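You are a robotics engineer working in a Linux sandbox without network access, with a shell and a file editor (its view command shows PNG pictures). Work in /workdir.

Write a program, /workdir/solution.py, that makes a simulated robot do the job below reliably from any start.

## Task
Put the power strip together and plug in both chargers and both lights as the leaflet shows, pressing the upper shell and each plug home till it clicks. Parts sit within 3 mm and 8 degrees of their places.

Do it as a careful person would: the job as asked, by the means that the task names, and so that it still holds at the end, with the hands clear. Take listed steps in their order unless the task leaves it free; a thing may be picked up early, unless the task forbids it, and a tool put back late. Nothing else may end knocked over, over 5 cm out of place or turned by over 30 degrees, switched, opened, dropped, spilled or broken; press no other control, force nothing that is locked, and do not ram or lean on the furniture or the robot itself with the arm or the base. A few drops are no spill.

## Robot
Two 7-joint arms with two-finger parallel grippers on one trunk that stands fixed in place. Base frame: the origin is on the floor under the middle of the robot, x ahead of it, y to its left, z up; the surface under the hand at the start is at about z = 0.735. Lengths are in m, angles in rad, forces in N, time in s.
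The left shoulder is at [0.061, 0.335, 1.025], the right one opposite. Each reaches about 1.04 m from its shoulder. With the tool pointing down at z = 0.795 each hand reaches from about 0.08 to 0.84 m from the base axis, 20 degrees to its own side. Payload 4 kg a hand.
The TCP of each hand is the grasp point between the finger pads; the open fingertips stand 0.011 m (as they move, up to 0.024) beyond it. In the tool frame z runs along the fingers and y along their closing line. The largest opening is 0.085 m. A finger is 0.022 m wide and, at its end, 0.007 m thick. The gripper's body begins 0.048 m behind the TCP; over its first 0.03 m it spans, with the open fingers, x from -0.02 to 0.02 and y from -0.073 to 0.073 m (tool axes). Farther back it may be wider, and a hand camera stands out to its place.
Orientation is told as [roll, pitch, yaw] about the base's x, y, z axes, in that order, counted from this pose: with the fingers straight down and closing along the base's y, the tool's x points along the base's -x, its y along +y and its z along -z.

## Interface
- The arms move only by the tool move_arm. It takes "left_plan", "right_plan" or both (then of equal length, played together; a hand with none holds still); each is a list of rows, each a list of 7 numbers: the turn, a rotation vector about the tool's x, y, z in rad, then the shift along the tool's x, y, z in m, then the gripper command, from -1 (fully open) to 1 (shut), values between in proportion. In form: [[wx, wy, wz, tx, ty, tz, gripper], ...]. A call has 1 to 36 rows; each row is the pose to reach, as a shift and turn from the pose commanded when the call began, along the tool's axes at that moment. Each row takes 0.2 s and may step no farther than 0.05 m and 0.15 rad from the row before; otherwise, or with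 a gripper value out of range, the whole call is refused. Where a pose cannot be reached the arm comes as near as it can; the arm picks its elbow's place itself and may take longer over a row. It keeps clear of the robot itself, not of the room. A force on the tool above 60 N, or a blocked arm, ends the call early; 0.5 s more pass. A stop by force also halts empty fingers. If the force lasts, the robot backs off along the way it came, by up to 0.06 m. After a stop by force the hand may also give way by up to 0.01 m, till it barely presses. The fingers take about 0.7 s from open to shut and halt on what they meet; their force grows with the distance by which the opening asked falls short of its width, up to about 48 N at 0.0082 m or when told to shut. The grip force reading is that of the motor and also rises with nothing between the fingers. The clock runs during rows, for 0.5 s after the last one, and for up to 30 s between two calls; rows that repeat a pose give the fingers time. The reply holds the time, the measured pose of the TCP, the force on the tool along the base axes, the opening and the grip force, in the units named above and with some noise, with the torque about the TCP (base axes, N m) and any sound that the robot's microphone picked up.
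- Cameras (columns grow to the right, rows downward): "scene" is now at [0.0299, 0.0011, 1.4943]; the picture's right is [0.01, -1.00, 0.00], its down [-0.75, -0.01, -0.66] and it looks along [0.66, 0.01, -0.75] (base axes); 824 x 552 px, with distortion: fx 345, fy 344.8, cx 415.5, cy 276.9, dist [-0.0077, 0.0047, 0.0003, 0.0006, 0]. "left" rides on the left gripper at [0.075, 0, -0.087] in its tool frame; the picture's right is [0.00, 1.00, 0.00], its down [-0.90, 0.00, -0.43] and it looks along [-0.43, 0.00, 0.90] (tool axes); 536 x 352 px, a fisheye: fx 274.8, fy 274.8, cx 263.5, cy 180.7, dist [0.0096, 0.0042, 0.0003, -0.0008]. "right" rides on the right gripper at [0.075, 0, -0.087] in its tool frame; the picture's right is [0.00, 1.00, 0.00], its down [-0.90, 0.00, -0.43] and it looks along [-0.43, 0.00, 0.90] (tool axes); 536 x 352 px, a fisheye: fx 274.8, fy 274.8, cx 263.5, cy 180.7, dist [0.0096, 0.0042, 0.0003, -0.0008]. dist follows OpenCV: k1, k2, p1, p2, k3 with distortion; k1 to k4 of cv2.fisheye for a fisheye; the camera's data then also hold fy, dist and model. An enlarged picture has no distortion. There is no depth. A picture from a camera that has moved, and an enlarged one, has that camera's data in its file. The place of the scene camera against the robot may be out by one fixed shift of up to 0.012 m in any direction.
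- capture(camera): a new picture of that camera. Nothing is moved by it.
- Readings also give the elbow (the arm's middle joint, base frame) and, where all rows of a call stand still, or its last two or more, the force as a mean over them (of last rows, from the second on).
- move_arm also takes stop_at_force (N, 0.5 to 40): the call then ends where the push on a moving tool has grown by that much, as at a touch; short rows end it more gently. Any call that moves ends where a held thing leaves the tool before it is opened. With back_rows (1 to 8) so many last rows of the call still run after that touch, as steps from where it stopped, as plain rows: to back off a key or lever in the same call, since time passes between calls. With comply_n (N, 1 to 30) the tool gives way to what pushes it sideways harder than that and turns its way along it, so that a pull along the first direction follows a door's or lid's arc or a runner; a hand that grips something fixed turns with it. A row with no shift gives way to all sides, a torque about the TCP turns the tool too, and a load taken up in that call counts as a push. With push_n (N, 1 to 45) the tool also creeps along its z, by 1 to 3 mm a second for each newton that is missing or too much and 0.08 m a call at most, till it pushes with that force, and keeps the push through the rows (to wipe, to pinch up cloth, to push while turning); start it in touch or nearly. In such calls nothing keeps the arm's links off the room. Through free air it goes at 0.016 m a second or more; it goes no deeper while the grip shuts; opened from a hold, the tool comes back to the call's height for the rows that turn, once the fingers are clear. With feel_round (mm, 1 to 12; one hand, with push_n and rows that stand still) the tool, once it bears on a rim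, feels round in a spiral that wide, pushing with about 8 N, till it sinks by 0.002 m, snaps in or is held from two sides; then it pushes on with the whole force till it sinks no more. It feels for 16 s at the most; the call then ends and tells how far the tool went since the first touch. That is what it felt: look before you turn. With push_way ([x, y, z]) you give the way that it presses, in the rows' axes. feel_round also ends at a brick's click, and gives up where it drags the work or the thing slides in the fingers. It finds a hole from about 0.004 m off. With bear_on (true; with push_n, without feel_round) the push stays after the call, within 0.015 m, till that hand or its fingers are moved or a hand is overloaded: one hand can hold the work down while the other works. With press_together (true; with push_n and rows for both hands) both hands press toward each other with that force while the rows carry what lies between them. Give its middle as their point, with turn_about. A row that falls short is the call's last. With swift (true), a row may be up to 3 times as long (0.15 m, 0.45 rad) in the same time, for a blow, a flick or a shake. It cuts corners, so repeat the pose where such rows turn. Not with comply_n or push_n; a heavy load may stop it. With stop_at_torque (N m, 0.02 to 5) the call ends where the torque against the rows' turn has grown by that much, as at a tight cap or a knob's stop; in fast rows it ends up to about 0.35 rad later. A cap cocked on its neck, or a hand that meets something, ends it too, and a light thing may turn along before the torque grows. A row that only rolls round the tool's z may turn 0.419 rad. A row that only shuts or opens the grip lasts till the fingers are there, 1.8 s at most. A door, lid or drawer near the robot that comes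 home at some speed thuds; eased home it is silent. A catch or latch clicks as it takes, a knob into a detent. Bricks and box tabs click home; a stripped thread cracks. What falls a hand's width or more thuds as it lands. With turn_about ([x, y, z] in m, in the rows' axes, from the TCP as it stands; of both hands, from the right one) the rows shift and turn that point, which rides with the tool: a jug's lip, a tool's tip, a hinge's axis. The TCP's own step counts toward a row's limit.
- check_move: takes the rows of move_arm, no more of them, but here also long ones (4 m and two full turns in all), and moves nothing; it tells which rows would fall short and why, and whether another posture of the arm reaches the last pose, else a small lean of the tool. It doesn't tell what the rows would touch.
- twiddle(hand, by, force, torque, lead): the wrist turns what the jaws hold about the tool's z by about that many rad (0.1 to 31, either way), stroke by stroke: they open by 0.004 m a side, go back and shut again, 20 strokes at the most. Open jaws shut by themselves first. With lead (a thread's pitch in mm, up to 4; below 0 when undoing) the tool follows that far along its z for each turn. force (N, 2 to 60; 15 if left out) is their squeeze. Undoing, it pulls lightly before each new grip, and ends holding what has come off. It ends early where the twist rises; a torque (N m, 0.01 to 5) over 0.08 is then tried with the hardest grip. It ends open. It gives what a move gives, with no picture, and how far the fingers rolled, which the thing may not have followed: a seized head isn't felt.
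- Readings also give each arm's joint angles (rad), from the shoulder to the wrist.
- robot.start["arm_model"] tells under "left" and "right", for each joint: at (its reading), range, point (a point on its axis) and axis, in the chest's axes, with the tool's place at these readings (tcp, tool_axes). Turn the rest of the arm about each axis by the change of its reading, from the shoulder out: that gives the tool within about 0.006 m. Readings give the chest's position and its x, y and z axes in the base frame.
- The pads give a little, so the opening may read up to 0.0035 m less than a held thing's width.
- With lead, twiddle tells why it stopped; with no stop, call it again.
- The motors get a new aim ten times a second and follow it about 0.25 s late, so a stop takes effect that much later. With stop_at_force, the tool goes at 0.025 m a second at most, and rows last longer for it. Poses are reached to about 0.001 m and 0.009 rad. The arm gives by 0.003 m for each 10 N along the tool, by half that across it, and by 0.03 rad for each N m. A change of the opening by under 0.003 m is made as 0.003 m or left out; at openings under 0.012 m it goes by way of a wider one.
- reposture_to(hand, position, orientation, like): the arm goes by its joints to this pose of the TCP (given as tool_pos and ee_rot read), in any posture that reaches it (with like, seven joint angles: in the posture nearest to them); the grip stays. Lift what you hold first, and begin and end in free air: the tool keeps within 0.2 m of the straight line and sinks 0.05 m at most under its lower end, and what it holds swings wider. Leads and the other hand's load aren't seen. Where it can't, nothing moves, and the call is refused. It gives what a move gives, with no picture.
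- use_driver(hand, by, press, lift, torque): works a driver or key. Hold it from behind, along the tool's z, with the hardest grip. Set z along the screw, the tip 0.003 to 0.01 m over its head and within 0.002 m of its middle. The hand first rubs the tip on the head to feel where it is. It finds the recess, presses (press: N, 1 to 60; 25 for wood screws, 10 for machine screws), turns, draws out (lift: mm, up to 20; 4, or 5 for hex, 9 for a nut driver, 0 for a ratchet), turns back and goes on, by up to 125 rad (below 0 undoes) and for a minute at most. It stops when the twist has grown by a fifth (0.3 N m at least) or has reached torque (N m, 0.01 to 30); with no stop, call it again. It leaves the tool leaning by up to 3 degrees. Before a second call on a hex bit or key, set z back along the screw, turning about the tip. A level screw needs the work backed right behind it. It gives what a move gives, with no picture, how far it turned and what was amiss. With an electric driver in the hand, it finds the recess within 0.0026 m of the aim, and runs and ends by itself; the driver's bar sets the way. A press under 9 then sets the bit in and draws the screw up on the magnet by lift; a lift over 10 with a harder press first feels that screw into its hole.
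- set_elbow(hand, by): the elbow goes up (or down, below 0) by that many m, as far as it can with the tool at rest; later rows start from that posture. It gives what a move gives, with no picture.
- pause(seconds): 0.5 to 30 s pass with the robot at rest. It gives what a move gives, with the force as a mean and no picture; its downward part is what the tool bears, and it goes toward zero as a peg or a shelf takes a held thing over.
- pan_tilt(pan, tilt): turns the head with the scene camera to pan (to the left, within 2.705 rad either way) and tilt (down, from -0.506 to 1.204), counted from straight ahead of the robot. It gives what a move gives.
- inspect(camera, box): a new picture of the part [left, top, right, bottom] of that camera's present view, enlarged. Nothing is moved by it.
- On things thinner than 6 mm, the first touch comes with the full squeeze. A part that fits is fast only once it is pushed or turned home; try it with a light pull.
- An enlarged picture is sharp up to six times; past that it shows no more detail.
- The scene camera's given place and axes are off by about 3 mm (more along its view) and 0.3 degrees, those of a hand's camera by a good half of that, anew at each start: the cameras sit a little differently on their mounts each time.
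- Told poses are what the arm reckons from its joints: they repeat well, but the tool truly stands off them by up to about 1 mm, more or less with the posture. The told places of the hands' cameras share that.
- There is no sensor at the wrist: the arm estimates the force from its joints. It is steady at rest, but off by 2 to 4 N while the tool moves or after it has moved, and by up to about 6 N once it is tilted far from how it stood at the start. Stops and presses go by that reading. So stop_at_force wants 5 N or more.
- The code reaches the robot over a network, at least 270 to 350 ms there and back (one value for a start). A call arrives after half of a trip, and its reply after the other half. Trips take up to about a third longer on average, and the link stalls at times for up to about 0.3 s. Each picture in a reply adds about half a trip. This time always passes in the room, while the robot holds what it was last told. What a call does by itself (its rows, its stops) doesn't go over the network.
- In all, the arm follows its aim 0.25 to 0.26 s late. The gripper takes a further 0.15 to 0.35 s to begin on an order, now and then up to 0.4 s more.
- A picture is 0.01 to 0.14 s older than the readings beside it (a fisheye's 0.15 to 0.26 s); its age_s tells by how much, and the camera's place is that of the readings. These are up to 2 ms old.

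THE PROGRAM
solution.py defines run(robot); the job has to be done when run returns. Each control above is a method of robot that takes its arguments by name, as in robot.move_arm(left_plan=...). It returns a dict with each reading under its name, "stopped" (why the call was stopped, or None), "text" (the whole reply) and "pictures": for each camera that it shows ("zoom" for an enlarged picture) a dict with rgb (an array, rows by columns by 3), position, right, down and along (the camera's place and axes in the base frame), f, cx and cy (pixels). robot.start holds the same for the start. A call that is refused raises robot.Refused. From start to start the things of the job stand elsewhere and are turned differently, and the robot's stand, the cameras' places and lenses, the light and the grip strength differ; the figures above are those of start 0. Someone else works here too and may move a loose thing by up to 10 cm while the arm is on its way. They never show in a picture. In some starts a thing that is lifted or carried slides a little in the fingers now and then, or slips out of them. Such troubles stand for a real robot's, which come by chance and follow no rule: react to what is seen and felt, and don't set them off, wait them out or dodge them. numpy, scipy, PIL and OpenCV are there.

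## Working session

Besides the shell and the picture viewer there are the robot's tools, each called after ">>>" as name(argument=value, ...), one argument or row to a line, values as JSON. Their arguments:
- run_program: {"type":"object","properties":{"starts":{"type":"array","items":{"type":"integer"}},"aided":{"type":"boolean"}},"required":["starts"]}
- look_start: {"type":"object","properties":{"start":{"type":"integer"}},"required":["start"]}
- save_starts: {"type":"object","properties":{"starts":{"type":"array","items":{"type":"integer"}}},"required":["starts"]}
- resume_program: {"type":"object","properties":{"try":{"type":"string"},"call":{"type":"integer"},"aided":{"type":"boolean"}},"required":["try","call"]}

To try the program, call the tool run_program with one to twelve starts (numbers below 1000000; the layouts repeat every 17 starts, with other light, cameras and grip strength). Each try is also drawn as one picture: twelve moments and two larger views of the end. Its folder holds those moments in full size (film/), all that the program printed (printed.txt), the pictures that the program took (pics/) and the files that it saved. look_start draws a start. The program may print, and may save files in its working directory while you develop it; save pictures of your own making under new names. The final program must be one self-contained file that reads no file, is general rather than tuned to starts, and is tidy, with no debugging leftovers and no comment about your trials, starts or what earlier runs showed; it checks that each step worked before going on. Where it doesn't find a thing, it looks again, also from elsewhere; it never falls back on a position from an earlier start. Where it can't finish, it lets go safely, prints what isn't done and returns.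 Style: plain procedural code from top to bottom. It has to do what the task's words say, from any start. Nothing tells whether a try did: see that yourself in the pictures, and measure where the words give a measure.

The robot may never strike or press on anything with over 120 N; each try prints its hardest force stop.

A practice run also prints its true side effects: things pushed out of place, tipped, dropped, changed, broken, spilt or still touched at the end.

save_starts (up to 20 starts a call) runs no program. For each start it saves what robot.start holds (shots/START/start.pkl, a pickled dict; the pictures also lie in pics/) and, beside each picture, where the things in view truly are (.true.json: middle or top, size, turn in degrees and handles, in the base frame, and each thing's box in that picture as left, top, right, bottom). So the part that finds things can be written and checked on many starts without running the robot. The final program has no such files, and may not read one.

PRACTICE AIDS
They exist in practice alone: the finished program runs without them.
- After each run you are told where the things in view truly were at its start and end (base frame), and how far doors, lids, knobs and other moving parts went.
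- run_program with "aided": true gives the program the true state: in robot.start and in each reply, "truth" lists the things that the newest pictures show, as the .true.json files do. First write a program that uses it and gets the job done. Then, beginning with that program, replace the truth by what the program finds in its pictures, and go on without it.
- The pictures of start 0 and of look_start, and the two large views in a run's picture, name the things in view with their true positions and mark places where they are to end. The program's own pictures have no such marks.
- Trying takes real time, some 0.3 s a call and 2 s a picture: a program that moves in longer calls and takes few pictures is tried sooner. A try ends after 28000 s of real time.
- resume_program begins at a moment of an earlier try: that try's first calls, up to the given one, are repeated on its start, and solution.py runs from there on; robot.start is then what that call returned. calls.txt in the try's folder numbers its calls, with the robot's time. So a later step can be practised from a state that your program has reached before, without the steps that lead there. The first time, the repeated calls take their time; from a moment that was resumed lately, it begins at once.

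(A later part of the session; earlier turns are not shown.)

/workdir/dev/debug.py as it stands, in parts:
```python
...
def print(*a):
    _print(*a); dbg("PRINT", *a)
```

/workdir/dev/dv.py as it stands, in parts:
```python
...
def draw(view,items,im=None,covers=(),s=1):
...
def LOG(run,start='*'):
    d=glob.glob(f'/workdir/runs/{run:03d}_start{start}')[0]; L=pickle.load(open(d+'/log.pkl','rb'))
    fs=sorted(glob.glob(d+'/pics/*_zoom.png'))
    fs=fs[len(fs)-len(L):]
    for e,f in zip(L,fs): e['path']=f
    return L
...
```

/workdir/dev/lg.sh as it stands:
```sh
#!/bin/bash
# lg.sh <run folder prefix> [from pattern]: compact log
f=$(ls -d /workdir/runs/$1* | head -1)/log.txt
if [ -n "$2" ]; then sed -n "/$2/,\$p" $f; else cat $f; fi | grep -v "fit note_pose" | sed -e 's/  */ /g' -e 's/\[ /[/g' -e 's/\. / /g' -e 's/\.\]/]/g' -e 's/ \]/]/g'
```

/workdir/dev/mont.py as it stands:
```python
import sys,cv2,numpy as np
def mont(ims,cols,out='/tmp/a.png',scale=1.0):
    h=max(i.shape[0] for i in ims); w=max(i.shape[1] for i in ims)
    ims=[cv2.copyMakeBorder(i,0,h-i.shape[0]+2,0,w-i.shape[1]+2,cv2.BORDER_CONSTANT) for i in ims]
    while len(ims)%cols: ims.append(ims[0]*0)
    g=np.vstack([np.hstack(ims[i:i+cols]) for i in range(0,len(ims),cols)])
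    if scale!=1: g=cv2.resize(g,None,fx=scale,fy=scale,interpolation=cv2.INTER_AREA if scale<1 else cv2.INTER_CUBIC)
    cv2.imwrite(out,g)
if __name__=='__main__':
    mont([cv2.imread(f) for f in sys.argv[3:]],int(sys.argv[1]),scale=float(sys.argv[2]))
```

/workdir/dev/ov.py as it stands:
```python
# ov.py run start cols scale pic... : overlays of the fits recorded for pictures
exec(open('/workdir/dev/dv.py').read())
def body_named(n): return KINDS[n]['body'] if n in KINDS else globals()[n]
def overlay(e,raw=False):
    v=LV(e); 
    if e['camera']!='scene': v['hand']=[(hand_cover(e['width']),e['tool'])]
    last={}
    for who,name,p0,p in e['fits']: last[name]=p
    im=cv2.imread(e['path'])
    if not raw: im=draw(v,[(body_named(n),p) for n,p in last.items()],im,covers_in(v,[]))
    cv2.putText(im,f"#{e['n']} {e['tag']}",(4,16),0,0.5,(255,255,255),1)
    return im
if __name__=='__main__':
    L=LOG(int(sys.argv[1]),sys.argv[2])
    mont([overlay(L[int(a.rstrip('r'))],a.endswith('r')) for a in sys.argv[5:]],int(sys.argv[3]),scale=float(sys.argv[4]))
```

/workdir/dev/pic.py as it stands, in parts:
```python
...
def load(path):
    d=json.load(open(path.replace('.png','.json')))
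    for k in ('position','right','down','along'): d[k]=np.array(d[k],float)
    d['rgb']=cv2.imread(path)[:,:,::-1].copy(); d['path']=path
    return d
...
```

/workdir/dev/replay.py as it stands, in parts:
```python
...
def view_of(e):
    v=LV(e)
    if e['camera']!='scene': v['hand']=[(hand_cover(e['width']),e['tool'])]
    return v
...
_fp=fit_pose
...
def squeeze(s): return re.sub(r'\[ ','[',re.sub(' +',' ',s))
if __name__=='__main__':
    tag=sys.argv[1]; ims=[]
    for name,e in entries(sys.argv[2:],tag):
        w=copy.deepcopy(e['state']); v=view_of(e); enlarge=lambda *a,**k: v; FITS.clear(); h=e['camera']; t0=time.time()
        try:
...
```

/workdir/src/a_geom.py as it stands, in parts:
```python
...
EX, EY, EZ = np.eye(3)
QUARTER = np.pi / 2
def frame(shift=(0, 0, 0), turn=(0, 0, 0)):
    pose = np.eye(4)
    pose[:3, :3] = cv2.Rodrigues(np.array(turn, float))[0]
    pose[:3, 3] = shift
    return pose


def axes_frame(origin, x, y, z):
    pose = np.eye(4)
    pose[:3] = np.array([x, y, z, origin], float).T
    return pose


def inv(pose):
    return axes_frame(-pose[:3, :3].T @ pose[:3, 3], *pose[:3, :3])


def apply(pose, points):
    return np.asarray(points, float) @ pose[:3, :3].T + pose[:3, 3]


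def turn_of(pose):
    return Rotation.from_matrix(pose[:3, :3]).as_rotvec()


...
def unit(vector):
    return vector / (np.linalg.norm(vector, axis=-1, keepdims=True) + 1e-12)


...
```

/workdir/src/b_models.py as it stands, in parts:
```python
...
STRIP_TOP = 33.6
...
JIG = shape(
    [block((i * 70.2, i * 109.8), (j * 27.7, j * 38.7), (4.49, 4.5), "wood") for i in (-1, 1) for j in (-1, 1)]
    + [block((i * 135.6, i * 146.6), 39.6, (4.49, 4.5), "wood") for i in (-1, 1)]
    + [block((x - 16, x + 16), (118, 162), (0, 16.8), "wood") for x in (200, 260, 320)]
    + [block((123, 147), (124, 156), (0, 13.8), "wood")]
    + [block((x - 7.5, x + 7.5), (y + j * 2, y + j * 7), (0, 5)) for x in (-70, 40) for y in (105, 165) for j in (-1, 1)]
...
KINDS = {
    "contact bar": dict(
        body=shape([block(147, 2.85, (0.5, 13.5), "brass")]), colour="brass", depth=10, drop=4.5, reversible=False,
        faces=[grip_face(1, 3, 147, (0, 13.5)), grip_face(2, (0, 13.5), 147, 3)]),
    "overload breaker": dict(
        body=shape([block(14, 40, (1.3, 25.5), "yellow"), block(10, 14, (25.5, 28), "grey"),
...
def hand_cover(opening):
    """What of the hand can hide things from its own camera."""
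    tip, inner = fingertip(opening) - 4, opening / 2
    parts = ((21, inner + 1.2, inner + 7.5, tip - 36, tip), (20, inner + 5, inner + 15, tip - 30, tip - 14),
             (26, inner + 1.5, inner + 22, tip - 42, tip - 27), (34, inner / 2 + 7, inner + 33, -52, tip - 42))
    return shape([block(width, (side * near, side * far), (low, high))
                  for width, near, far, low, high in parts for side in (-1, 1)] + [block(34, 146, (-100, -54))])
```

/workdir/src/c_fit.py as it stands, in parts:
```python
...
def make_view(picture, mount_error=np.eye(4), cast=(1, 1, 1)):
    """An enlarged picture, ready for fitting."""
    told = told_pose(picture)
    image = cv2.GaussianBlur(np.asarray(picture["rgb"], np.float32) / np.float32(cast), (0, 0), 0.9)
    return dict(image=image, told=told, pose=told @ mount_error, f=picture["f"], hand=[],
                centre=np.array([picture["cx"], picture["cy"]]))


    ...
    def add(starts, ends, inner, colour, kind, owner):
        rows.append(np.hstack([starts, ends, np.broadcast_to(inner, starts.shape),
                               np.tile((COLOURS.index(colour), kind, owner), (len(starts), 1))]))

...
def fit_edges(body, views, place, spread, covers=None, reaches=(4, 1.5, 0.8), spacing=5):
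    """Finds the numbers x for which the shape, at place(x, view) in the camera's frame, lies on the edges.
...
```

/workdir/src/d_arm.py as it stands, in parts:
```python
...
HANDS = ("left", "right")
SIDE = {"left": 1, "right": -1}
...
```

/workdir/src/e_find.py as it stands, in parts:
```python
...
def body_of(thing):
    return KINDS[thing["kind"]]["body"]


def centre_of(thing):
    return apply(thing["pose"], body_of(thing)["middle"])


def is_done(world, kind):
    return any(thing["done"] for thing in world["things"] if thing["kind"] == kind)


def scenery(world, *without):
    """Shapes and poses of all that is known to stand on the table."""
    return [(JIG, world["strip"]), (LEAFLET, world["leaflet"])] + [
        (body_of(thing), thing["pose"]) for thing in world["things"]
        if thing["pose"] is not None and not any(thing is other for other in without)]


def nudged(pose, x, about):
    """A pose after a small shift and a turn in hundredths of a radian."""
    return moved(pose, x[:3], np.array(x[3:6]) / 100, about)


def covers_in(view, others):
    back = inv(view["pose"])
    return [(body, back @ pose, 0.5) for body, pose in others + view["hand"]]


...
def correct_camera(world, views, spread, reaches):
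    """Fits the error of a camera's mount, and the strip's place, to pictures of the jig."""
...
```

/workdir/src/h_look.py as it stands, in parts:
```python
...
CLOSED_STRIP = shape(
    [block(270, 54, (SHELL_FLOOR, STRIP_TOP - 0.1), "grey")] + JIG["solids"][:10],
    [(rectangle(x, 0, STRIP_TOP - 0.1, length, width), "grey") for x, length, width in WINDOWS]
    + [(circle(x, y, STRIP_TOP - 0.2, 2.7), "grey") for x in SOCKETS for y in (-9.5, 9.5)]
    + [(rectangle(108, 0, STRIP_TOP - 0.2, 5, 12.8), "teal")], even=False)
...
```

```bash
cd /workdir && dev/lg.sh 017_start18 | grep -B8 -A22 "slipped" | cut -c1-170; sed -n 1,400p runs/017_start18/calls.txt | grep -i -m3 "left the tool\|thud" | cut -c1-400; echo; dev/lg.sh 017_start29 | grep "^==\|PRINT\|PLAN\|DOUBT\|SEATED F" | cut -c1-150
```

```text
 #105 pic 31 left f 955 look_closely
 fit judge socket insert d [-1.9 1.6 0.6] deg [-0.3 0.1 0.2] sc 0.46 sup 148
 fit judge socket insert d [2.6 -0.4 0.9] deg [-0.5 -0.6 -0.2] sc 0.26 sup 50
 LOOK socket insert True [760 380.5 759.7] tilt 0 /0 err [0 0.5 0.7] flat 0.4s
 #106 t197 l [759.8 380.6 810.2] e [-0.2 0.1 0.2] [-2 0 -2] F [-1 0 0] w54.5 0N 
 #107 t199 l [759.6 380.5 778.7] e [-0.4 -0 0.2] [-2 0 -2] F [0 0 0] w54.5 0N 8.0 
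 #108 t200 l [759.7 380.6 779] e [-0.3 0.1 0.5] [0 0 -2] F [0 0 0] w40.0 34N 
 #109 t202 l [760.1 381 826.1] e [0.1 0.5 1.2] [-2 0 -2] F [-1 1 2] w40.0 34N 
PRINT Trouble: the socket insert slipped out of the fingers
 #111 t207 l [379.8 480 1000.1] e [-0.2 0 0.1] [2 -3 1] F [-2 1 1] w31.2 0N 
== socket insert (call 111)
 #112 pic 32 scene f 1330 scene_views
 #113 pic 33 scene f 1212 scene_views
 SURVEY socket insert [679.7 268.2 759.4] tilt 0 /0 err [1.7 0.2 0.4] flat
 SURVEYED 1.2s
 PLAN socket insert l worth 1.3 w40/54 tip [0 0 11] pick yaw 91 lean 0 r630 place yaw 90 lean 0 r580 1.9s
 #115 t215 l [679.6 267.8 823] e [-0.1 -0.4 -0.2] [-2 2 -4] F [-1 1 0] w54.5 0N 
 #116 pic 34 left f 947 look_closely
 fit judge socket insert d [-1.7 0.7 0.4] deg [-0.3 0.2 -0.1] sc 0.47 sup 153
 fit judge socket insert d [2.6 -0.1 0.2] deg [0.1 -1.3 -0.6] sc 0.28 sup 57
 LOOK socket insert True [678 269 759.6] tilt 0 /0 err [0 1 0.6] flat 0.4s
 #117 t217 l [678 268.9 810.4] e [-0 -0.1 0.5] [-2 0 -3] F [-1 1 0] w54.5 0N 
 #118 t219 l [678 269.3 778] e [-0 0.3 -0.4] [-2 0 -3] F [-2 0 1] w54.5 0N 8.0 
 #119 t221 l [677.9 269.5 778.3] e [-0.1 0.5 -0.1] [-1 0 -1] F [-2 0 1] w40.0 35N 
 #120 t223 l [678.1 268.4 824.6] e [0.1 -0.6 0.3] [-1 0 -1] F [-2 0 1] w40.0 35N 
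 #121 t225 l [609.2 176.2 824.2] e [-0.8 -0.2 -0.1] [3 2 1] F [0 3 1] w40.0 35N 
 #122 pic 35 left f 730 look_at_load
 fit look_at_load socket insert d [0.2 -0.3 0] deg [0.1 -0.2 -0] sc 0.40 sup 109
 fit look_at_load socket insert d [0.2 -0.3 0] deg [0.1 -0.2 -0] sc 0.40 sup 109
 LOAD [609.4 176 805.5] tilt 0 /0 err [-0.6 1 0.5] None
 #123 pic 36 left f 299 arm_error

== contact bar (call 18)
 PLAN contact bar l worth -4.5 w3/17 tip [0 0 12] pick yaw 90 lean 35H r725 place yaw 90 lean 35H r575 0.9s
== contact bar (call 35)
 PLAN contact bar l worth -0.3 w3/17 tip [0 0 8] pick yaw 90 lean 10H r698 place yaw 90 lean 10H r601 0.7s
== overload breaker (call 51)
 PLAN overload breaker l worth 1.0 w14/28 tip [0 0 11] pick yaw 186 lean 0 r531 place yaw 180 lean 0 r590 2.8s
== rocker module (call 88)
 PLAN rocker module l worth 1.3 w40/54 tip [0 0 11] pick yaw 85 lean 0 r549 place yaw 90 lean 0 r599 2.7s
== charging module (call 125)
 PLAN charging module l worth 1.2 w40/54 tip [0 0 11] pick yaw 94 lean 0 r620 place yaw 90 lean 0 r687 2.6s
== socket insert (call 151)
 PLAN socket insert l worth 0.8 w40/54 tip [0 0 14] pick yaw 93 lean 10H r705 place yaw 90 lean 10H r592 2.1s
== socket insert (call 167)
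 PLAN socket insert l worth 0.6 w40/54 tip [0 0 14] pick yaw 83 lean 5H r709 place yaw 90 lean 5H r623 1.7s
== socket insert (call 183)
 PLAN socket insert r worth -1.9 w40/47 tip [16 0 11] pick yaw -82 lean 0 r606 place yaw -90 lean 0 r630 1.2s
== upper shell (call 203)
 PLAN upper shell l worth 1.3 w54/68 tip [0 0 12] pick yaw 180 lean 0 r620 place yaw 90 lean 0 r630 1.2s
== green charger (call 223)
 PLAN green charger r STAGE worth -0.5 w36/50 tip [5 0 30] pick yaw -32 lean 15L r690 place yaw -180 lean 15L r579 8.7s
== green charger (call 237)
 PLAN green charger l worth -0.7 w36/50 tip [0 0 13] pick yaw 0 lean 50L r627 place yaw 90 lean 40H r556 0.9s
== pink charger (call 259)
 PLAN pink charger r STAGE worth -1.0 w36/50 tip [-7 0 0] pick yaw -69 lean 5L r652 place yaw -45 lean 5L r495 7.8s
== pink charger (call 273)
 PLAN pink charger r worth -0.7 w36/50 tip [0 0 13] pick yaw -45 lean 50L r396 place yaw -90 lean 40H r570 1.0s
== night light (call 296)
 PLAN night light r STAGE worth -1.7 w36/50 tip [-9 0 3] pick yaw -175 lean 5L r638 place yaw -90 lean 5L r519 10.3s
== night light (call 309)
 PLAN night light r worth -2.1 w36/50 tip [-7 0 13] pick yaw -90 lean 30L r569 place yaw -90 lean 60H r555 0.8s
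== stick lamp (call 330)
 PLAN stick lamp r worth 1.0 w10/24 tip [0 0 22] pick yaw -2 lean 10L r685 place yaw -0 lean 10L r570 1.9s
PRINT The power strip is together and all four plugs have clicked home.
```

```bash
cd /workdir && python3 dev/ov.py 17 26 3 0.8 45r 46r 47
```

```text
(no output)
```

View /tmp/a.png

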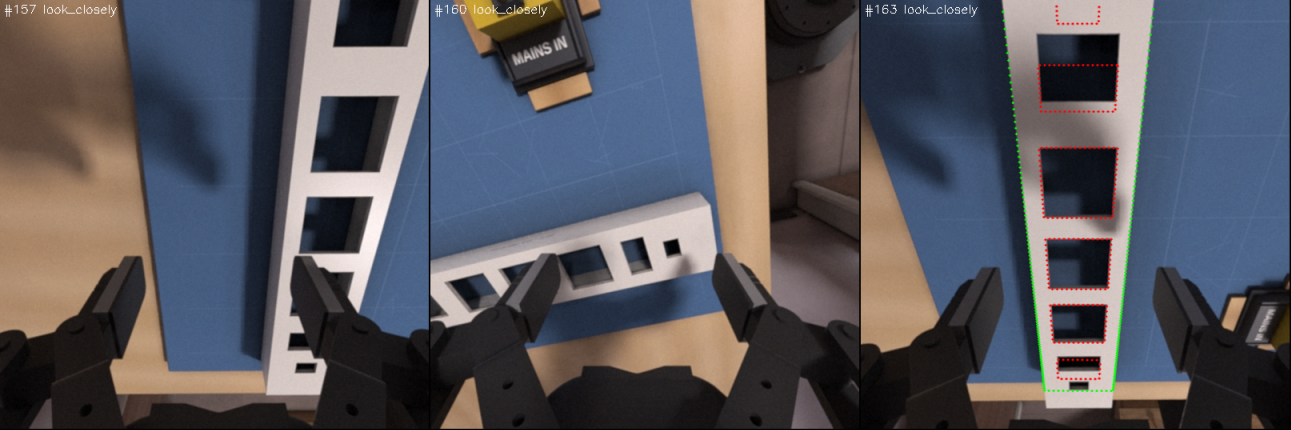

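```bash
cd /workdir && dev/lg.sh 017_start29 | grep "CAMERA" ; dev/lg.sh 017_start29 | sed -n '/== overload/,/== charging/p' | grep "LOAD\|arm_error J\|STOP\|seated o\|seated r\|LOOK\|==" | cut -c1-150; for s in 18 19 21 22 23 24 27 28 29 31 32; do echo -n "$s: "; dev/lg.sh 017_start$s | grep "^==\| LOAD" | awk '/^==/{printf "%s%s", (n>1? "("n") ":" "), substr($2,1,3); n=0} /LOAD/{n++} END{print (n>1? "("n")":"")}'; done
```

```text
 CAMERA [0.57 0.96 -3.91] [0.04 0.23 -0.49] strip [609.52 40.77 744] -89.54 sc 0.57
 CAMERA [1.06 0.77 -1.55] [-0.11 0.01 0.2] strip [610.28 40.04 744] -90.19 sc 0.56
 CAMERA [-0.44 -1.03 -0.5] [-0.02 0.01 0.02] strip [610.28 40.04 744] -90.19 sc 0.55
== overload breaker (call 51)
 LOOK overload breaker True [577.8 295.2 761.2] tilt 0 /0 err [-2.2 0.2 1.2] flat 0.2s
 LOAD [610.9 144.4 804.7] tilt 0 /0 err [-2.1 0.4 0.7] None
 fit arm_error JIG d [0.7 1.4 -0.5] deg [0 0 0.1] sc 0.43 sup 241
 #64 t130 l [611.8 145.1 791.5] e [0.7 -0.1 12.3] [-1 -2 1] F [0 -1 0] w14.1 33N 8.0 STOP row 7 (left hand): touch; the c 
 LOAD [610.6 144.4 804.2] tilt 0 /0 err [-2.4 0.4 1.2] None
 fit arm_error JIG d [0.7 1.2 -0.5] deg [-0 0 0.1] sc 0.43 sup 239
 #71 t141 l [612.2 144.4 791.4] e [1.1 -0.7 11.9] [-1 -2 -5] F [1 -1 0] w14.1 34N 8.0 STOP row 7 (left hand): touch; the c 
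 LOAD [610.4 143.8 804.1] tilt 0 /0 err [-1.6 0.8 1.1] None
 fit arm_error JIG d [0.8 1.3 -0.5] deg [-0 0 0.1] sc 0.45 sup 259
 #78 t151 l [612.3 143.5 791.2] e [0.9 -0.5 11.6] [-2 -6 3] F [0 -1 3] w14.1 34N 8.0 STOP row 7 (left hand): touch; the c 
 LOAD [610.3 144 804.8] tilt 0 /0 err [-1.7 1 0.8] None
 fit arm_error JIG d [0.4 1.4 -0.2] deg [0 -0 0.4] sc 0.47 sup 273
 #85 t162 l [609.6 145.7 783.4] e [-0.4 -0.4 3.5] [2 0 5] F [1 -2 1] w14.1 33N 8.0 STOP row 9 (left hand): touch; the c 
 fit seated overload breaker d [-0.1 0.5 0.8] deg [-0.1 -0.2 0.2] sc 0.42 sup 48
== rocker module (call 88)
 LOOK rocker module True [588.7 231.3 761.8] tilt 0 /0 err [-1.3 1.3 0.8] flat 0.2s
 LOAD [610.6 116.5 806.8] tilt 0 /0 err [-0.4 1.5 0.8] None
 fit arm_error JIG d [-1.3 0.1 -0] deg [-0 -0 0.1] sc 0.48 sup 52
 #101 t191 l [609.1 117.1 790.3] e [0.4 -0.2 11.4] [-4 1 4] F [0 0 0] w40.1 48N 8.0 STOP row 7 (left hand): touch; the c 
 LOAD [610.2 117 804.7] tilt 0 /1 err [-0.8 1 0.7] None
 fit arm_error JIG d [-1.4 0.2 0.1] deg [0 0 0.1] sc 0.48 sup 61
 #108 t202 l [609.1 117.3 790] e [0.4 -0.2 11.1] [-4 1 -3] F [2 0 2] w40.1 47N 8.0 STOP row 7 (left hand): touch; the c 
 LOAD [610.5 117.1 805] tilt 0 /0 err [-1.5 1.1 1] None
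 fit arm_error JIG d [-1.4 0.3 0.1] deg [0 0 0.1] sc 0.51 sup 59
 #115 t212 l [609.3 116.3 790.1] e [0.5 -0.3 11.6] [-4 1 4] F [2 1 2] w40.1 47N 8.0 STOP row 7 (left hand): touch; the c 
 LOAD [610.6 117.2 804.5] tilt 0 /1 err [-1.4 1.2 1.5] None
 fit arm_error JIG d [-1.3 0.1 0] deg [0 0 0.1] sc 0.48 sup 64
 fit seated rocker module d [0.2 1.2 1.5] deg [-0 0.9 0.4] sc 0.46 sup 60
== charging module (call 125)
18:  con con ove roc cha soc soc soc soc upp gre gre pin pin nig nig sti
19:  con con ove roc cha soc soc soc upp gre gre pin nig sti
21:  con con ove roc cha soc soc soc upp upp gre pin pin nig nig sti
22:  con con ove roc cha soc soc soc upp gre pin pin nig sti
23:  con con ove roc cha soc soc soc soc upp gre gre pin nig sti
24:  con con ove roc cha soc soc soc upp gre pin pin nig sti
27:  con con ove roc cha soc soc soc upp gre gre pin nig nig sti
28:  con con ove roc cha soc soc soc upp gre gre pin pin nig sti
29:  con con ove(4) roc(4) cha(2) soc soc soc upp gre gre pin pin nig nig sti
31:  con con ove roc cha soc soc soc upp gre gre pin pin nig sti
32:  con con ove roc cha soc soc soc upp gre pin nig nig sti
```

```bash
cd /workdir && sed -n 40,62p dev/dv.py | grep -n "def LOG" -A14; cat > dev/t_cal.py <<'EOF'
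exec(open('/workdir/dev/replay.py').read().split("if __name__")[0])
def y0_of(L): return [1000*t['centre'][1] for e in L for t in e['truth'] or [] if t['name']=='lower shell'][0]
def raw(e,cast):
    v=make_view(load(e['path']),np.eye(4),cast); v['hand']=[(hand_cover(e['width']),e['tool'])]; return v
if __name__=='__main__':
  for s in sys.argv[2:]:
    L=LOG(int(sys.argv[1]),s); S=frame((610,y0_of(L),744),(0,0,-QUARTER)); W=L[-1]['state']
    for h in HANDS:
        cal=[e for e in L if e['camera']==h and e['tag']=='calibrate']
        w=dict(cal[0]['state']); w['strip']=S
        vs=[raw(e,W[h]['cast']) for e in cal]
        m,_,sc=correct_camera(w,vs,(3,3,3,.5,.5,.5,1e-3,1e-3,1e-3),(12,5,2,1,.7))
        used=W[h]['mount_error']
        res=[]
        for v in vs:
            p,_,_=_fp(JIG,S,[v],(2,2,2,1,1,1),[],(2,1,.7))
            c=apply(S,(SIDE[h]*-105,0,4)); res.append(np.r_[apply(p@inv(S),c)-c,np.degrees(turn_of(p@inv(S)))].round(1))
        print(squeeze(f"{s} {h[0]} used {used[:3,3].round(1)} {np.degrees(turn_of(used)).round(2)} | true-strip {m[:3,3].round(1)} {np.degrees(turn_of(m)).round(2)} | "+' '.join(map(str,res))))
EOF
python3 dev/t_cal.py 17 18 19 21 22 23 24 26 27 28 29 31 32
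```

```text
14:def LOG(run,start='*'):
15-    d=glob.glob(f'/workdir/runs/{run:03d}_start{start}')[0]; L=pickle.load(open(d+'/log.pkl','rb'))
16-    fs=sorted(glob.glob(d+'/pics/*_zoom.png'))
17-    fs=fs[len(fs)-len(L):]
18-    for e,f in zip(L,fs): e['path']=f
19-    return L
20-def LV(e,err=None):
21-    v=make_view(load(e['path']),e['err'] if err is None else err,e['cast']); v['tool']=e['tool']; v['width']=e['width']; return v
22-
23-def SV(start): return LOG(7 if start<9 else 8,start)
18 l used [-0.3 0.6 2.2] [0.04 -0.09 0.25] | true-strip [-1. 1. 1.7] [0.04 0.08 0.09] | [-0.1 -0.3 0.6 0.1 0.1 -0.1] [0. 0.2 0.9 0. 0. -0.2] [-0.5 -0.3 0.8 -0.1 0.1 -0.1]
18 r used [1.3 0.7 -1.8] [0.11 -0.12 0.11] | true-strip [3.6 -0. -1.8] [0.01 -0.72 0.01] | [-0.8 0.2 -0. -0.2 0. -0.3] [-0.2 0.1 0. -0.3 0.1 -0.3] [-0.1 -0.2 -0.2 0.4 0.1 -0.3]
19 l used [-0.6 0.6 4. ] [0.03 0.02 -0.06] | true-strip [0.4 1.5 3.4] [0.25 -0.24 -0.16] | [-0.1 -0.3 0.6 -0. 0.1 0. ] [0. -0.2 0.7 0. -0.2 -0. ] [0.3 -0.4 0.8 0.1 -0.2 0. ]
19 r used [1.6 0.9 -4.2] [0.08 -0.18 0.29] | true-strip [1. 1.6 -3.4] [0.4 -0.01 0.26] | [-0.2 -0.2 -0.3 0.3 0.1 -0.2] [-0. -0.5 -0.6 0.3 -0.3 -0.1] [0.2 -0.3 -0.8 -0.2 -0.2 -0.2]
21 l used [0.6 0.2 0.7] [0.01 -0.21 0.21] | true-strip [1.2 0.1 0.9] [0. -0.36 -0.15] | [-0.3 -0. 0.4 -0.1 -0.1 -0.2] [0.2 0.2 -0. -0.1 -0.4 -0.2] [0.1 -0.1 0.1 0.2 -0.2 -0.2]
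21 r used [-1.8 1.2 -3.2] [-0.11 0.1 -0.27] | true-strip [-2.5 1.1 -2.9] [-0.11 0.25 -0.18] | [0.1 -0.3 -0.4 0.2 -0.2 0.1] [0. -0.1 -0.1 -0.2 -0.1 0. ] [-0. -0.1 -0.3 -0.1 -0.2 0. ]
22 l used [1.3 -2.3 1.6] [-0.02 0.09 -0.17] | true-strip [4. -1.2 -0. ] [0.14 -0.61 -0.23] | [0.7 -0.5 1.7 -0.2 -0.2 -0.2] [0.5 -0.8 2.3 0.3 -0.4 -0.3] [1.3 -1.2 2.2 0.5 -0.2 -0.3]
22 r used [-0. -0.8 -1.9] [0.23 -0.04 -0.03] | true-strip [0.2 -0.3 -2.3] [0.35 -0.09 -0.08] | [-0.2 0.3 0.5 0.2 -0. 0. ] [0. -0.1 0.2 0.3 -0.1 0. ] [0.1 0.2 0.4 0. -0. 0. ]
23 l used [-2.4 1.4 -0.2] [0.07 0.05 -0.05] | true-strip [-4.7 1.4 -0.5] [-0.06 0.64 -0.07] | [-0.4 -0.6 0.8 0.2 0.1 0.1] [-0.1 0.1 0.4 0.3 0.1 0.1] [-0.6 -0.1 0.4 -0.3 0.2 0.2]
23 r used [-0.1 0.4 -0.8] [0.15 0. -0.01] | true-strip [0.5 -0.4 -1.8] [-0.21 -0.14 0.03] | [-0.4 0.7 1.4 0. -0.2 0.1] [0.1 0.3 0.6 -0.2 0. 0.2] [-0. 0.4 1. 0.1 0.2 0.1]
24 l used [0.1 -1.5 -2.2] [0.03 0.18 -0.12] | true-strip [1.2 -0.6 -5.4] [-0.02 -0.09 -0.23] | [-0.4 -1.1 3.3 0.1 -0.2 -0.1] [-0.3 -1.5 2.8 0.1 -0.1 -0.1] [0.2 -1.3 3.3 0.3 0.1 -0.1]
24 r used [-0.6 0.6 -3.6] [0.05 0.05 -0.01] | true-strip [1. 1.1 -3. ] [0.33 -0.37 -0.05] | [-0.4 -0.2 -0.7 -0.2 0.3 -0.1] [-0. -0.3 -0.5 0.1 0.1 -0.1] [-0.2 -0.5 -1. 0.3 -0.2 -0.2]
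26 l used [0.1 0.7 0.7] [0.1 0.01 0.16] | true-strip [-0.9 0.3 3. ] [0.15 0.29 -0.18] | [0.2 0.8 -2.2 -0.2 0.1 0.2] [0.2 1.3 -2.3 0.1 -0.4 0.2] [-0.7 0.9 -2.2 -0.1 -0.2 0.3]
26 r used [1.4 1.5 -2.1] [-0.01 0.12 0.03] | true-strip [0.5 1.7 -1.7] [0.06 0.36 0.07] | [0.1 -0.2 -0.3 0.3 -0.1 0.1] [0. -0.5 -0.1 0.1 -0.2 0.1] [0.1 -0.1 -0.2 -0.1 -0.2 0. ]
27 l used [-0. 0.4 -2.5] [0.02 -0.02 -0.06] | true-strip [-0.9 0.7 -1.9] [0.24 0.22 -0.1 ] | [-0.6 0.1 -0.4 -0. 0.3 0.2] [-0.1 0.3 -0.3 -0.2 -0.1 0.2] [-0. 0.3 -0.6 -0.1 -0.1 0.3]
27 r used [1.3 -1. -1.7] [0.1 0.16 -0.07] | true-strip [1.9 0.6 -0.8] [0.68 0.01 -0.1 ] | [-0. -0.3 -0.8 0. 0.4 -0. ] [0. -0.5 -0.6 0.1 -0. -0. ] [-0.2 -0.5 -1.2 0.1 -0.6 -0. ]
28 l used [0.2 1.6 3.7] [-0.06 0.02 0.04] | true-strip [-1.1 1. 2.5] [-0.39 0.33 -0.11] | [-0.3 -0.9 1.4 0.2 -0.2 0.1] [0.1 -0.7 1.1 0.3 -0.1 0. ] [-0.5 -0.4 1. -0.1 0.3 0.1]
28 r used [-1.2 -0.2 -2.7] [0. -0.01 -0.24] | true-strip [-0.4 0.4 -2.6] [0.1 -0.24 0.06] | [-0.2 0.1 0.5 0.2 0.1 -0. ] [-0. -0.1 -0.1 0.2 -0.1 0. ] [-0.7 0. -0. 0. -0.2 -0. ]
29 l used [0.6 1. -3.9] [0.04 0.23 -0.49] | true-strip [0. 0.7 -4.8] [0.19 0.19 -0.25] | [-2.3 -0.2 0.6 0.1 0.3 0.2] [-0.9 -0.3 0.6 0. -0. 0.2] [-0.1 1.3 0.5 -0. 0.1 0.3]
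29 r used [1.1 0.8 -1.6] [-0.11 0.01 0.2 ] | true-strip [1.3 0.6 -1.6] [-0.16 -0.04 0.05] | [-0.1 0.2 0.3 0. -0. -0.1] [-0.1 -0. 0.1 0.1 -0. -0.1] [-0. -0. -0.1 0.1 -0. -0.1]
31 l used [-0.3 1.1 -0.1] [0.04 -0.18 0.22] | true-strip [-1.2 1.5 0.5] [0.21 0.01 -0.1 ] | [-0.5 -0.3 -0.7 -0.2 0.3 -0. ] [-0. 0.1 -0.1 -0.2 -0.2 -0.1] [-0.5 -0. 0. 0.1 -0.1 0.1]
31 r used [-0.2 2.2 -0.1] [0.08 0.23 -0.52] | true-strip [2. 2. 0.4] [0.15 -0.41 -0.22] | [-1.1 -0.1 -0.5 -0.1 0.2 -0.4] [-0.3 -0.2 -0.5 -0. 0.1 -0.3] [-0.8 -0.3 -0.6 0.3 0. -0.4]
32 l used [-0.1 -1.2 1.9] [0.04 0.1 -0.08] | true-strip [-0.4 -1.2 1.9] [0.05 0.2 -0.13] | [-0.1 -0. -0. -0. 0. 0. ] [0. 0.1 0.1 0. -0.2 -0.1] [0. -0. 0.1 -0. -0. 0. ]
32 r used [-1.1 -2.1 -0.8] [-0.02 0.03 0.03] | true-strip [-1.3 -1.7 -0.4] [0.22 0.22 -0.09] | [-0.3 -0.3 -0.4 0.2 0.1 0.1] [0.1 -0.5 -0.2 0.1 -0.1 0.2] [-0. -1.1 -0.5 -0. -0.3 0.1]
```

```bash
cd /workdir && cat > /tmp/t.py <<'EOF'
exec(open('/workdir/dev/t_cal.py').read().split("if __name__")[0].replace('.split("','.split("if __name__")[0])#') if False else open('/workdir/dev/t_cal.py').read().rsplit("if __name__",1)[0])
ims=[]
for s in ('29','24'):
    L=LOG(17,s); S=frame((610,y0_of(L),744),(0,0,-QUARTER)); W=L[-1]['state']
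    for e in L:
        if e['camera']=='left' and e['tag']=='calibrate':
            v=raw(e,W['left']['cast']); v['pose']=v['told']@W['left']['mount_error']
            ims.append(draw(v,[(JIG,S)],cv2.imread(e['path']),covers_in(v,[])))
mont(ims,3,scale=0.95)
EOF
python3 /tmp/t.py
```

```text
(no output)
```

View /tmp/a.png

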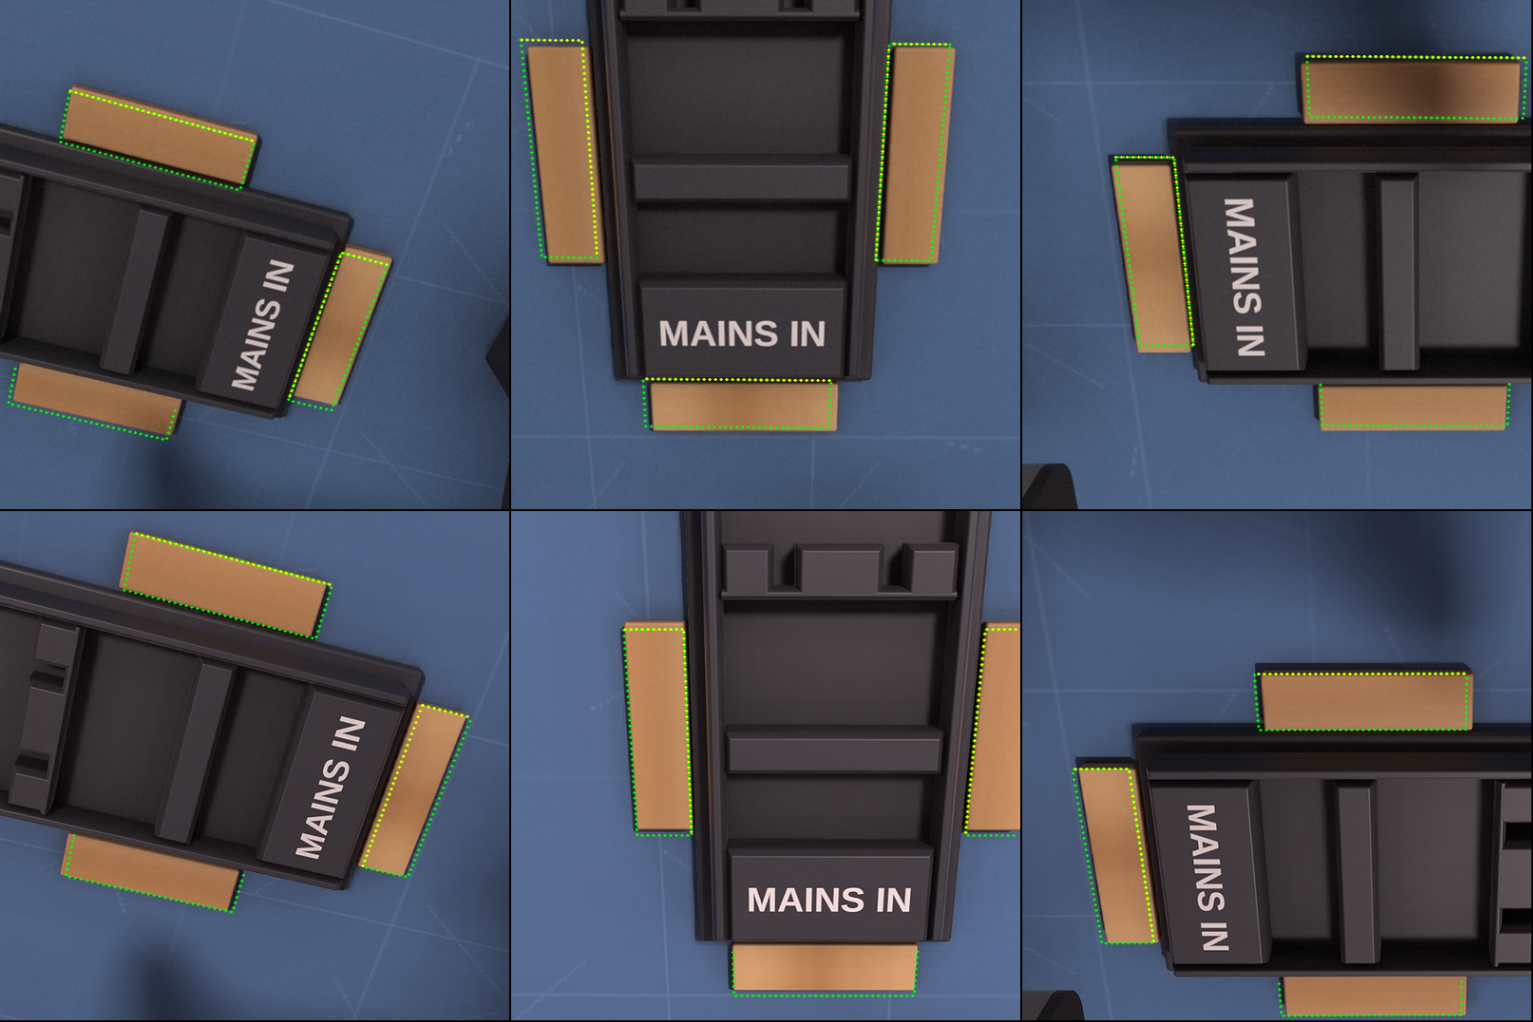

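```bash
cd /workdir && cat > dev/t_rel.py <<'EOF'
# relative error (load vs seat) of variants of arm_error, over logged placements
exec(open('/workdir/dev/t_cal.py').read().rsplit("if __name__",1)[0])
def cases(runs):
    for r in runs:
        for d in sorted(glob.glob(f'/workdir/runs/{r:03d}_start*')):
            s=d.split('start')[-1]; L=LOG(r,s); seen=set()
            if not L[0]['truth']: continue
            for i,e in enumerate(L):
                if e['tag']=='arm_error' and L[i-1]['tag']=='look_at_load':
                    t=e['state'][e['camera']]['load']
                    if t['goal'] in seen or (s=='26' and t['kind']=='upper shell'): continue
                    seen.add(t['goal']); yield f"{r}:{s}:{i}",L,i
def true_of(e,t):
    c=centre_of(t); cand=[1000*np.array(x['centre']) for x in e['truth'] if x['name']==NAMES.get(t['kind'],t['kind'])]
    return min(cand,key=lambda x:np.linalg.norm(x-c)) if cand else None
def others_of(w):
    closed=is_done(w,'upper shell')
    return closed,[(b,p) for b,p in scenery(w)[2:] if not closed or apply(inv(w['strip']),p[:3,3])[2]>STRIP_TOP-3]
def old(w,v,goal):
    closed,others=others_of(w)
    p,sc,su=_fp(CLOSED_STRIP if closed else JIG,w['strip'],[v],(1,1,.5,.1,.1,.3),others,(2.5,1,.7)); return p
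def about_camera(spread,reaches=(2.5,1,.7,.7)):
    def f(w,v,goal):
        closed,others=others_of(w); eye=v['pose'][:3,3]
        x,sc,su=fit_edges(CLOSED_STRIP if closed else JIG,[v],lambda x,v: inv(v['pose'])@nudged(w['strip'],x,eye),spread,lambda v:covers_in(v,others),reaches)
        return nudged(w['strip'],x,eye)
    return f
VAR=dict(none=lambda w,v,g:w['strip'],old=old,a=about_camera((1,1,1,.3,.3,.3)),b=about_camera((1.5,1.5,2,.6,.6,.6)),c=about_camera((1.5,1.5,.5,.6,.6,.6)))
if __name__=='__main__':
    rows=[]
    for name,L,i in cases([14,17]):
        e=L[i]; w=e['state']; t=w[e['camera']]['load']; tr=true_of(L[i-1],t)
        if tr is None: continue
        load_err=centre_of(t)-tr; v=view_of(e)
        S=frame((610,y0_of(L),744),(0,0,-QUARTER))
        rows.append((name,t['kind'],load_err,{k:apply(f(w,v,t['goal']),t['goal'])-apply(S,t['goal']) for k,f in VAR.items()}))
    pickle.dump(rows,open('/tmp/rel.pkl','wb'))
    for kind in list(KINDS)+['all']:
        R=[r for r in rows if kind in('all',r[1])]
        print(f"{kind:17s}",len(R),' | '.join(f"{k} "+squeeze(str((np.array([r[2]-r[3][k] for r in R])).mean(0).round(1))+str((np.array([r[2]-r[3][k] for r in R])).std(0).round(2))) for k in VAR))
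    for k in VAR:
        E=np.array([r[2]-r[3][k] for r in rows])[:,:2]; m=np.abs(E).max(1); print(k,'over 1.5:',(m>1.5).sum(),'over 2:',(m>2).sum(),[(rows[j][0],rows[j][1][:4],E[j].round(1).tolist()) for j in np.argsort(-m)[:3]])
EOF
time python3 dev/t_rel.py
```

```text
contact bar       36 none [0.1 0.6 -0.1][0.67 0.81 1.1 ] | old [-0. 0.1 -0.2][0.3 0.39 1.18] | a [0. 0.1 -0.2][0.3 0.41 1.19] | b [0. 0. -0.1][0.29 0.41 1.2 ] | c [0. 0.1 -0.1][0.28 0.4 1.13]
overload breaker  18 none [-0.5 0.2 1.1][1.01 0.69 0.39] | old [-0.9 -0.1 1.1][0.67 0.32 0.39] | a [-0.9 -0.1 1.2][0.65 0.29 0.42] | b [-0.9 -0.2 1.3][0.4 0.26 0.49] | c [-0.9 -0.2 1.4][0.39 0.25 0.41]
rocker module     18 none [0.3 0.9 1.1][0.63 0.67 0.26] | old [0. 1.2 1.1][0.27 0.35 0.25] | a [0. 1.2 1.1][0.27 0.35 0.25] | b [0. 1.3 1. ][0.28 0.34 0.23] | c [0. 1.2 1.1][0.28 0.35 0.25]
charging module   18 none [0. 1.2 0.4][0.43 0.54 0.28] | old [-0.2 1.4 0.4][0.31 0.4 0.35] | a [-0.2 1.4 0.6][0.31 0.39 0.35] | b [-0.2 1.4 0.8][0.3 0.37 0.3 ] | c [-0.2 1.4 0.6][0.3 0.36 0.28]
socket insert     54 none [0.2 0.5 0.5][0.6 0.91 0.35] | old [0. 0.5 0.7][0.42 0.54 0.37] | a [0.1 0.5 0.8][0.39 0.54 0.37] | b [0. 0.4 0.8][0.33 0.54 0.36] | c [0. 0.4 0.7][0.33 0.54 0.38]
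upper shell       17 none [0.3 0.6 0.4][0.51 0.68 0.29] | old [0.1 0.5 0.2][0.4 0.54 0.34] | a [0.1 0.6 0.2][0.32 0.52 0.32] | b [0.1 0.5 0.3][0.3 0.48 0.31] | c [0.1 0.5 0.3][0.3 0.5 0.29]
green charger     16 none [0.4 0.4 -0.4][0.79 0.55 0.5 ] | old [-0.1 0.9 -0.9][0.45 0.51 0.54] | a [-0.1 0.9 -0.9][0.45 0.51 0.54] | b [-0.1 0.9 -1. ][0.45 0.51 0.56] | c [-0.1 0.9 -0.8][0.45 0.5 0.53]
pink charger      15 none [0.2 -0.1 -0. ][0.36 0.47 0.45] | old [0.1 0.6 -0.3][0.45 0.44 0.38] | a [0.1 0.7 -0.4][0.45 0.47 0.38] | b [0.1 0.7 -0.4][0.45 0.48 0.38] | c [0.1 0.6 -0.3][0.45 0.43 0.37]
night light       15 none [0.2 -0.2 0.4][0.36 0.5 0.28] | old [0.2 0.2 -0. ][0.49 0.46 0.34] | a [0.2 0.2 -0.1][0.49 0.47 0.33] | b [0.2 0.2 -0.2][0.49 0.46 0.32] | c [0.2 0.2 0.1][0.49 0.46 0.31]
stick lamp        15 none [0.5 0. -0.2][0.88 0.34 0.59] | old [0.7 -0. -0.7][0.6 0.37 0.51] | a [0.7 0. -0.7][0.61 0.38 0.55] | b [0.7 0. -0.7][0.6 0.39 0.58] | c [0.6 0. -0.6][0.58 0.39 0.57]
all               222 none [0.2 0.5 0.3][0.69 0.8 0.71] | old [-0. 0.5 0.2][0.54 0.65 0.85] | a [0. 0.5 0.3][0.53 0.64 0.9 ] | b [-0. 0.5 0.3][0.5 0.65 0.92] | c [-0. 0.5 0.3][0.49 0.64 0.84]
none over 1.5: 31 over 2: 7 [('17:29:19', 'over', [-2.7, 0.3]), ('17:19:19', 'over', [-2.4, 0.3]), ('17:32:37', 'sock', [0.6, 2.3])]
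old over 1.5: 21 over 2: 2 [('17:29:19', 'over', [-3.0, -1.0]), ('17:21:27', 'char', [-0.2, 2.3]), ('17:28:27', 'char', [-0.2, 2.0])]
a over 1.5: 22 over 2: 2 [('17:29:19', 'over', [-2.9, -0.8]), ('17:21:27', 'char', [-0.2, 2.2]), ('17:28:27', 'char', [-0.2, 2.0])]
b over 1.5: 20 over 2: 1 [('17:21:27', 'char', [-0.3, 2.1]), ('14:8:30', 'char', [-0.7, 1.9]), ('17:28:27', 'char', [-0.2, 1.9])]
c over 1.5: 17 over 2: 1 [('17:21:27', 'char', [-0.2, 2.1]), ('14:8:30', 'char', [-0.6, 1.9]), ('17:28:27', 'char', [-0.2, 1.9])]
real	1m22.012s
user	1m20.777s
sys	0m1.028s
```

```bash
cd /workdir && cat > /tmp/t.py <<'EOF'
exec(open('/workdir/dev/t_rel.py').read().rsplit("if __name__",1)[0])
L=LOG(17,'21'); ims=[]
for i,e in enumerate(L):
    if e['tag']=='arm_error':
        t=e['state'][e['camera']]['load']
        if t['kind'] in ('overload breaker','rocker module','charging module') or (t['kind']=='socket insert' and len(ims)==3):
            v=view_of(L[i-1]); ims.append(draw(v,[(body_of(t),t['pose'])],cv2.imread(L[i-1]['path']),covers_in(v,[]))[60:480,60:480])
mont(ims,4,scale=1)
print([ (t['name'],t['size']) for t in L[0]['truth']])
EOF
python3 /tmp/t.py
```

```text
[('brass contact bar', [0.147, 0.003, 0.014]), ('brass contact bar', [0.147, 0.003, 0.014]), ('overload breaker', [0.014, 0.04, 0.033]), ('rocker module', [0.022, 0.04, 0.034]), ('charging module', [0.03, 0.04, 0.03]), ('socket insert', [0.04, 0.04, 0.03]), ('socket insert', [0.04, 0.04, 0.03]), ('socket insert', [0.04, 0.04, 0.03]), ('upper shell', [0.27, 0.054, 0.03]), ('green travel charger', [0.024, 0.036, 0.055]), ('pink travel charger', [0.024, 0.036, 0.055]), ('orange night light', [0.03, 0.036, 0.059]), ('purple stick lamp', [0.012, 0.02, 0.061])]
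```

View /tmp/a.png

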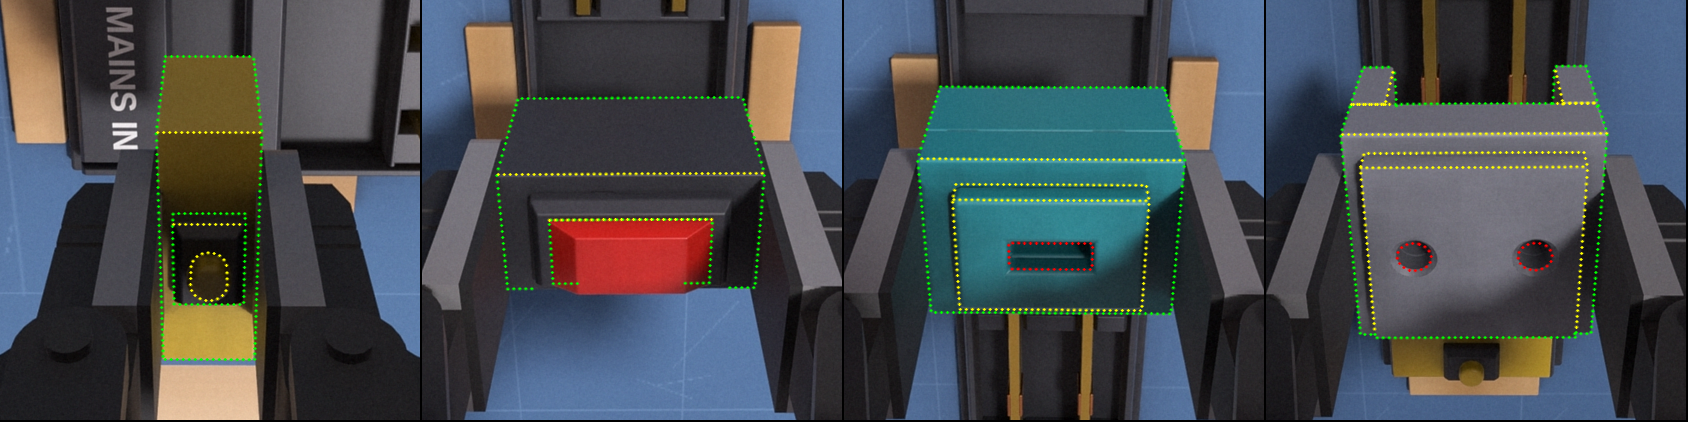

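```bash
cd /workdir && cat > /tmp/t.py <<'EOF'
exec(open('/workdir/dev/t_rel.py').read().rsplit("if __name__",1)[0])
FIX={'overload breaker':[(580,255)],'rocker module':[(590,190)],'charging module':[(670,245)],'socket insert':[(760,240),(750,160)],'upper shell':[(670,325)],'contact bar':[(715,15),(775,15)]}
out={}; M={'left':[],'right':[]}
for r in (14,17):
  for d in sorted(glob.glob(f'/workdir/runs/{r:03d}_start*')):
    s=d.split('start')[-1]; L=LOG(r,s); y0=y0_of(L)
    for h in HANDS: M[h].append(np.r_[L[-1]['state'][h]['mount_error'][:3,3],np.degrees(turn_of(L[-1]['state'][h]['mount_error']))])
    for e in L:
        if e['tag']!='look_closely' or not e['fits']: continue
        who,kind,p0,p1=e['fits'][0]
        for x,y in FIX.get(kind,[]):
            true=np.array([x,y0+y,744.]);
            if np.linalg.norm(p1[:3,3]-true)<4:
                v=view_of(e); p=p1.copy(); p[:3,3]=true; p=axes_frame(true,unit(p[:3,0]*(1,1,0)),np.cross(EZ,unit(p[:3,0]*(1,1,0))),EZ)
                q,sc,su=_fp(KINDS[kind]['body'],p,[v],(3,3,3,.05,.05,2),[],(3,1.5,.8,.6,.6))
                q2,sc,su=_fp(KINDS[kind]['body'],q,[v],(3,3,3,5,5,2),[],(1.5,.8,.6,.6))
                err=q[:3,3]-true; tl=e['tool']; away=-unit(tl[:3,0]*(1,1,0))
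                mid=KINDS[kind]['body']['middle']; e2=apply(q2,mid)-apply(p,mid)
                out.setdefault((kind,e['camera']),[]).append(np.r_[err@away,err@np.cross(EZ,away),err[2],e2@away,e2[2],np.degrees(turn_of(q2@inv(p))@np.cross(EZ,away))])
for k,v in out.items(): print(k,len(v),'away,side,z | free: away z pitch',np.mean(v,0).round(2),np.std(v,0).round(2))
for h in M: print(h,np.mean(M[h],0).round(2),np.std(M[h],0).round(2))
EOF
python3 /tmp/t.py
```

```text
('contact bar', 'left') 38 away,side,z | free: away z pitch [ 0.29  0.03 -0.19  0.32 -0.21  0.03] [0.59 0.44 0.34 0.6  0.37 0.14]
('overload breaker', 'left') 18 away,side,z | free: away z pitch [ 0.37  0.07  0.78  0.42  0.7  -0.36] [0.43 0.44 0.32 0.48 0.36 0.18]
('rocker module', 'left') 18 away,side,z | free: away z pitch [ 0.41 -0.07  0.46  0.39  0.58 -0.47] [0.5  0.53 0.22 0.51 0.22 0.1 ]
('charging module', 'left') 18 away,side,z | free: away z pitch [ 0.42 -0.02  0.13  0.44  0.12 -0.15] [0.41 0.5  0.24 0.42 0.24 0.1 ]
('socket insert', 'left') 36 away,side,z | free: away z pitch [0.38 0.03 0.09 0.33 0.13 0.26] [0.49 0.57 0.23 0.5  0.24 0.12]
('upper shell', 'left') 18 away,side,z | free: away z pitch [0.38 0.12 0.27 0.39 0.27 0.  ] [0.55 0.41 0.24 0.57 0.25 0.1 ]
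left [ 0.1   0.16  0.76  0.04  0.03 -0.01] [0.86 1.07 2.12 0.05 0.13 0.19]
right [ 0.3   0.27 -2.06  0.04  0.04 -0.05] [1.   1.24 1.07 0.09 0.1  0.21]
```

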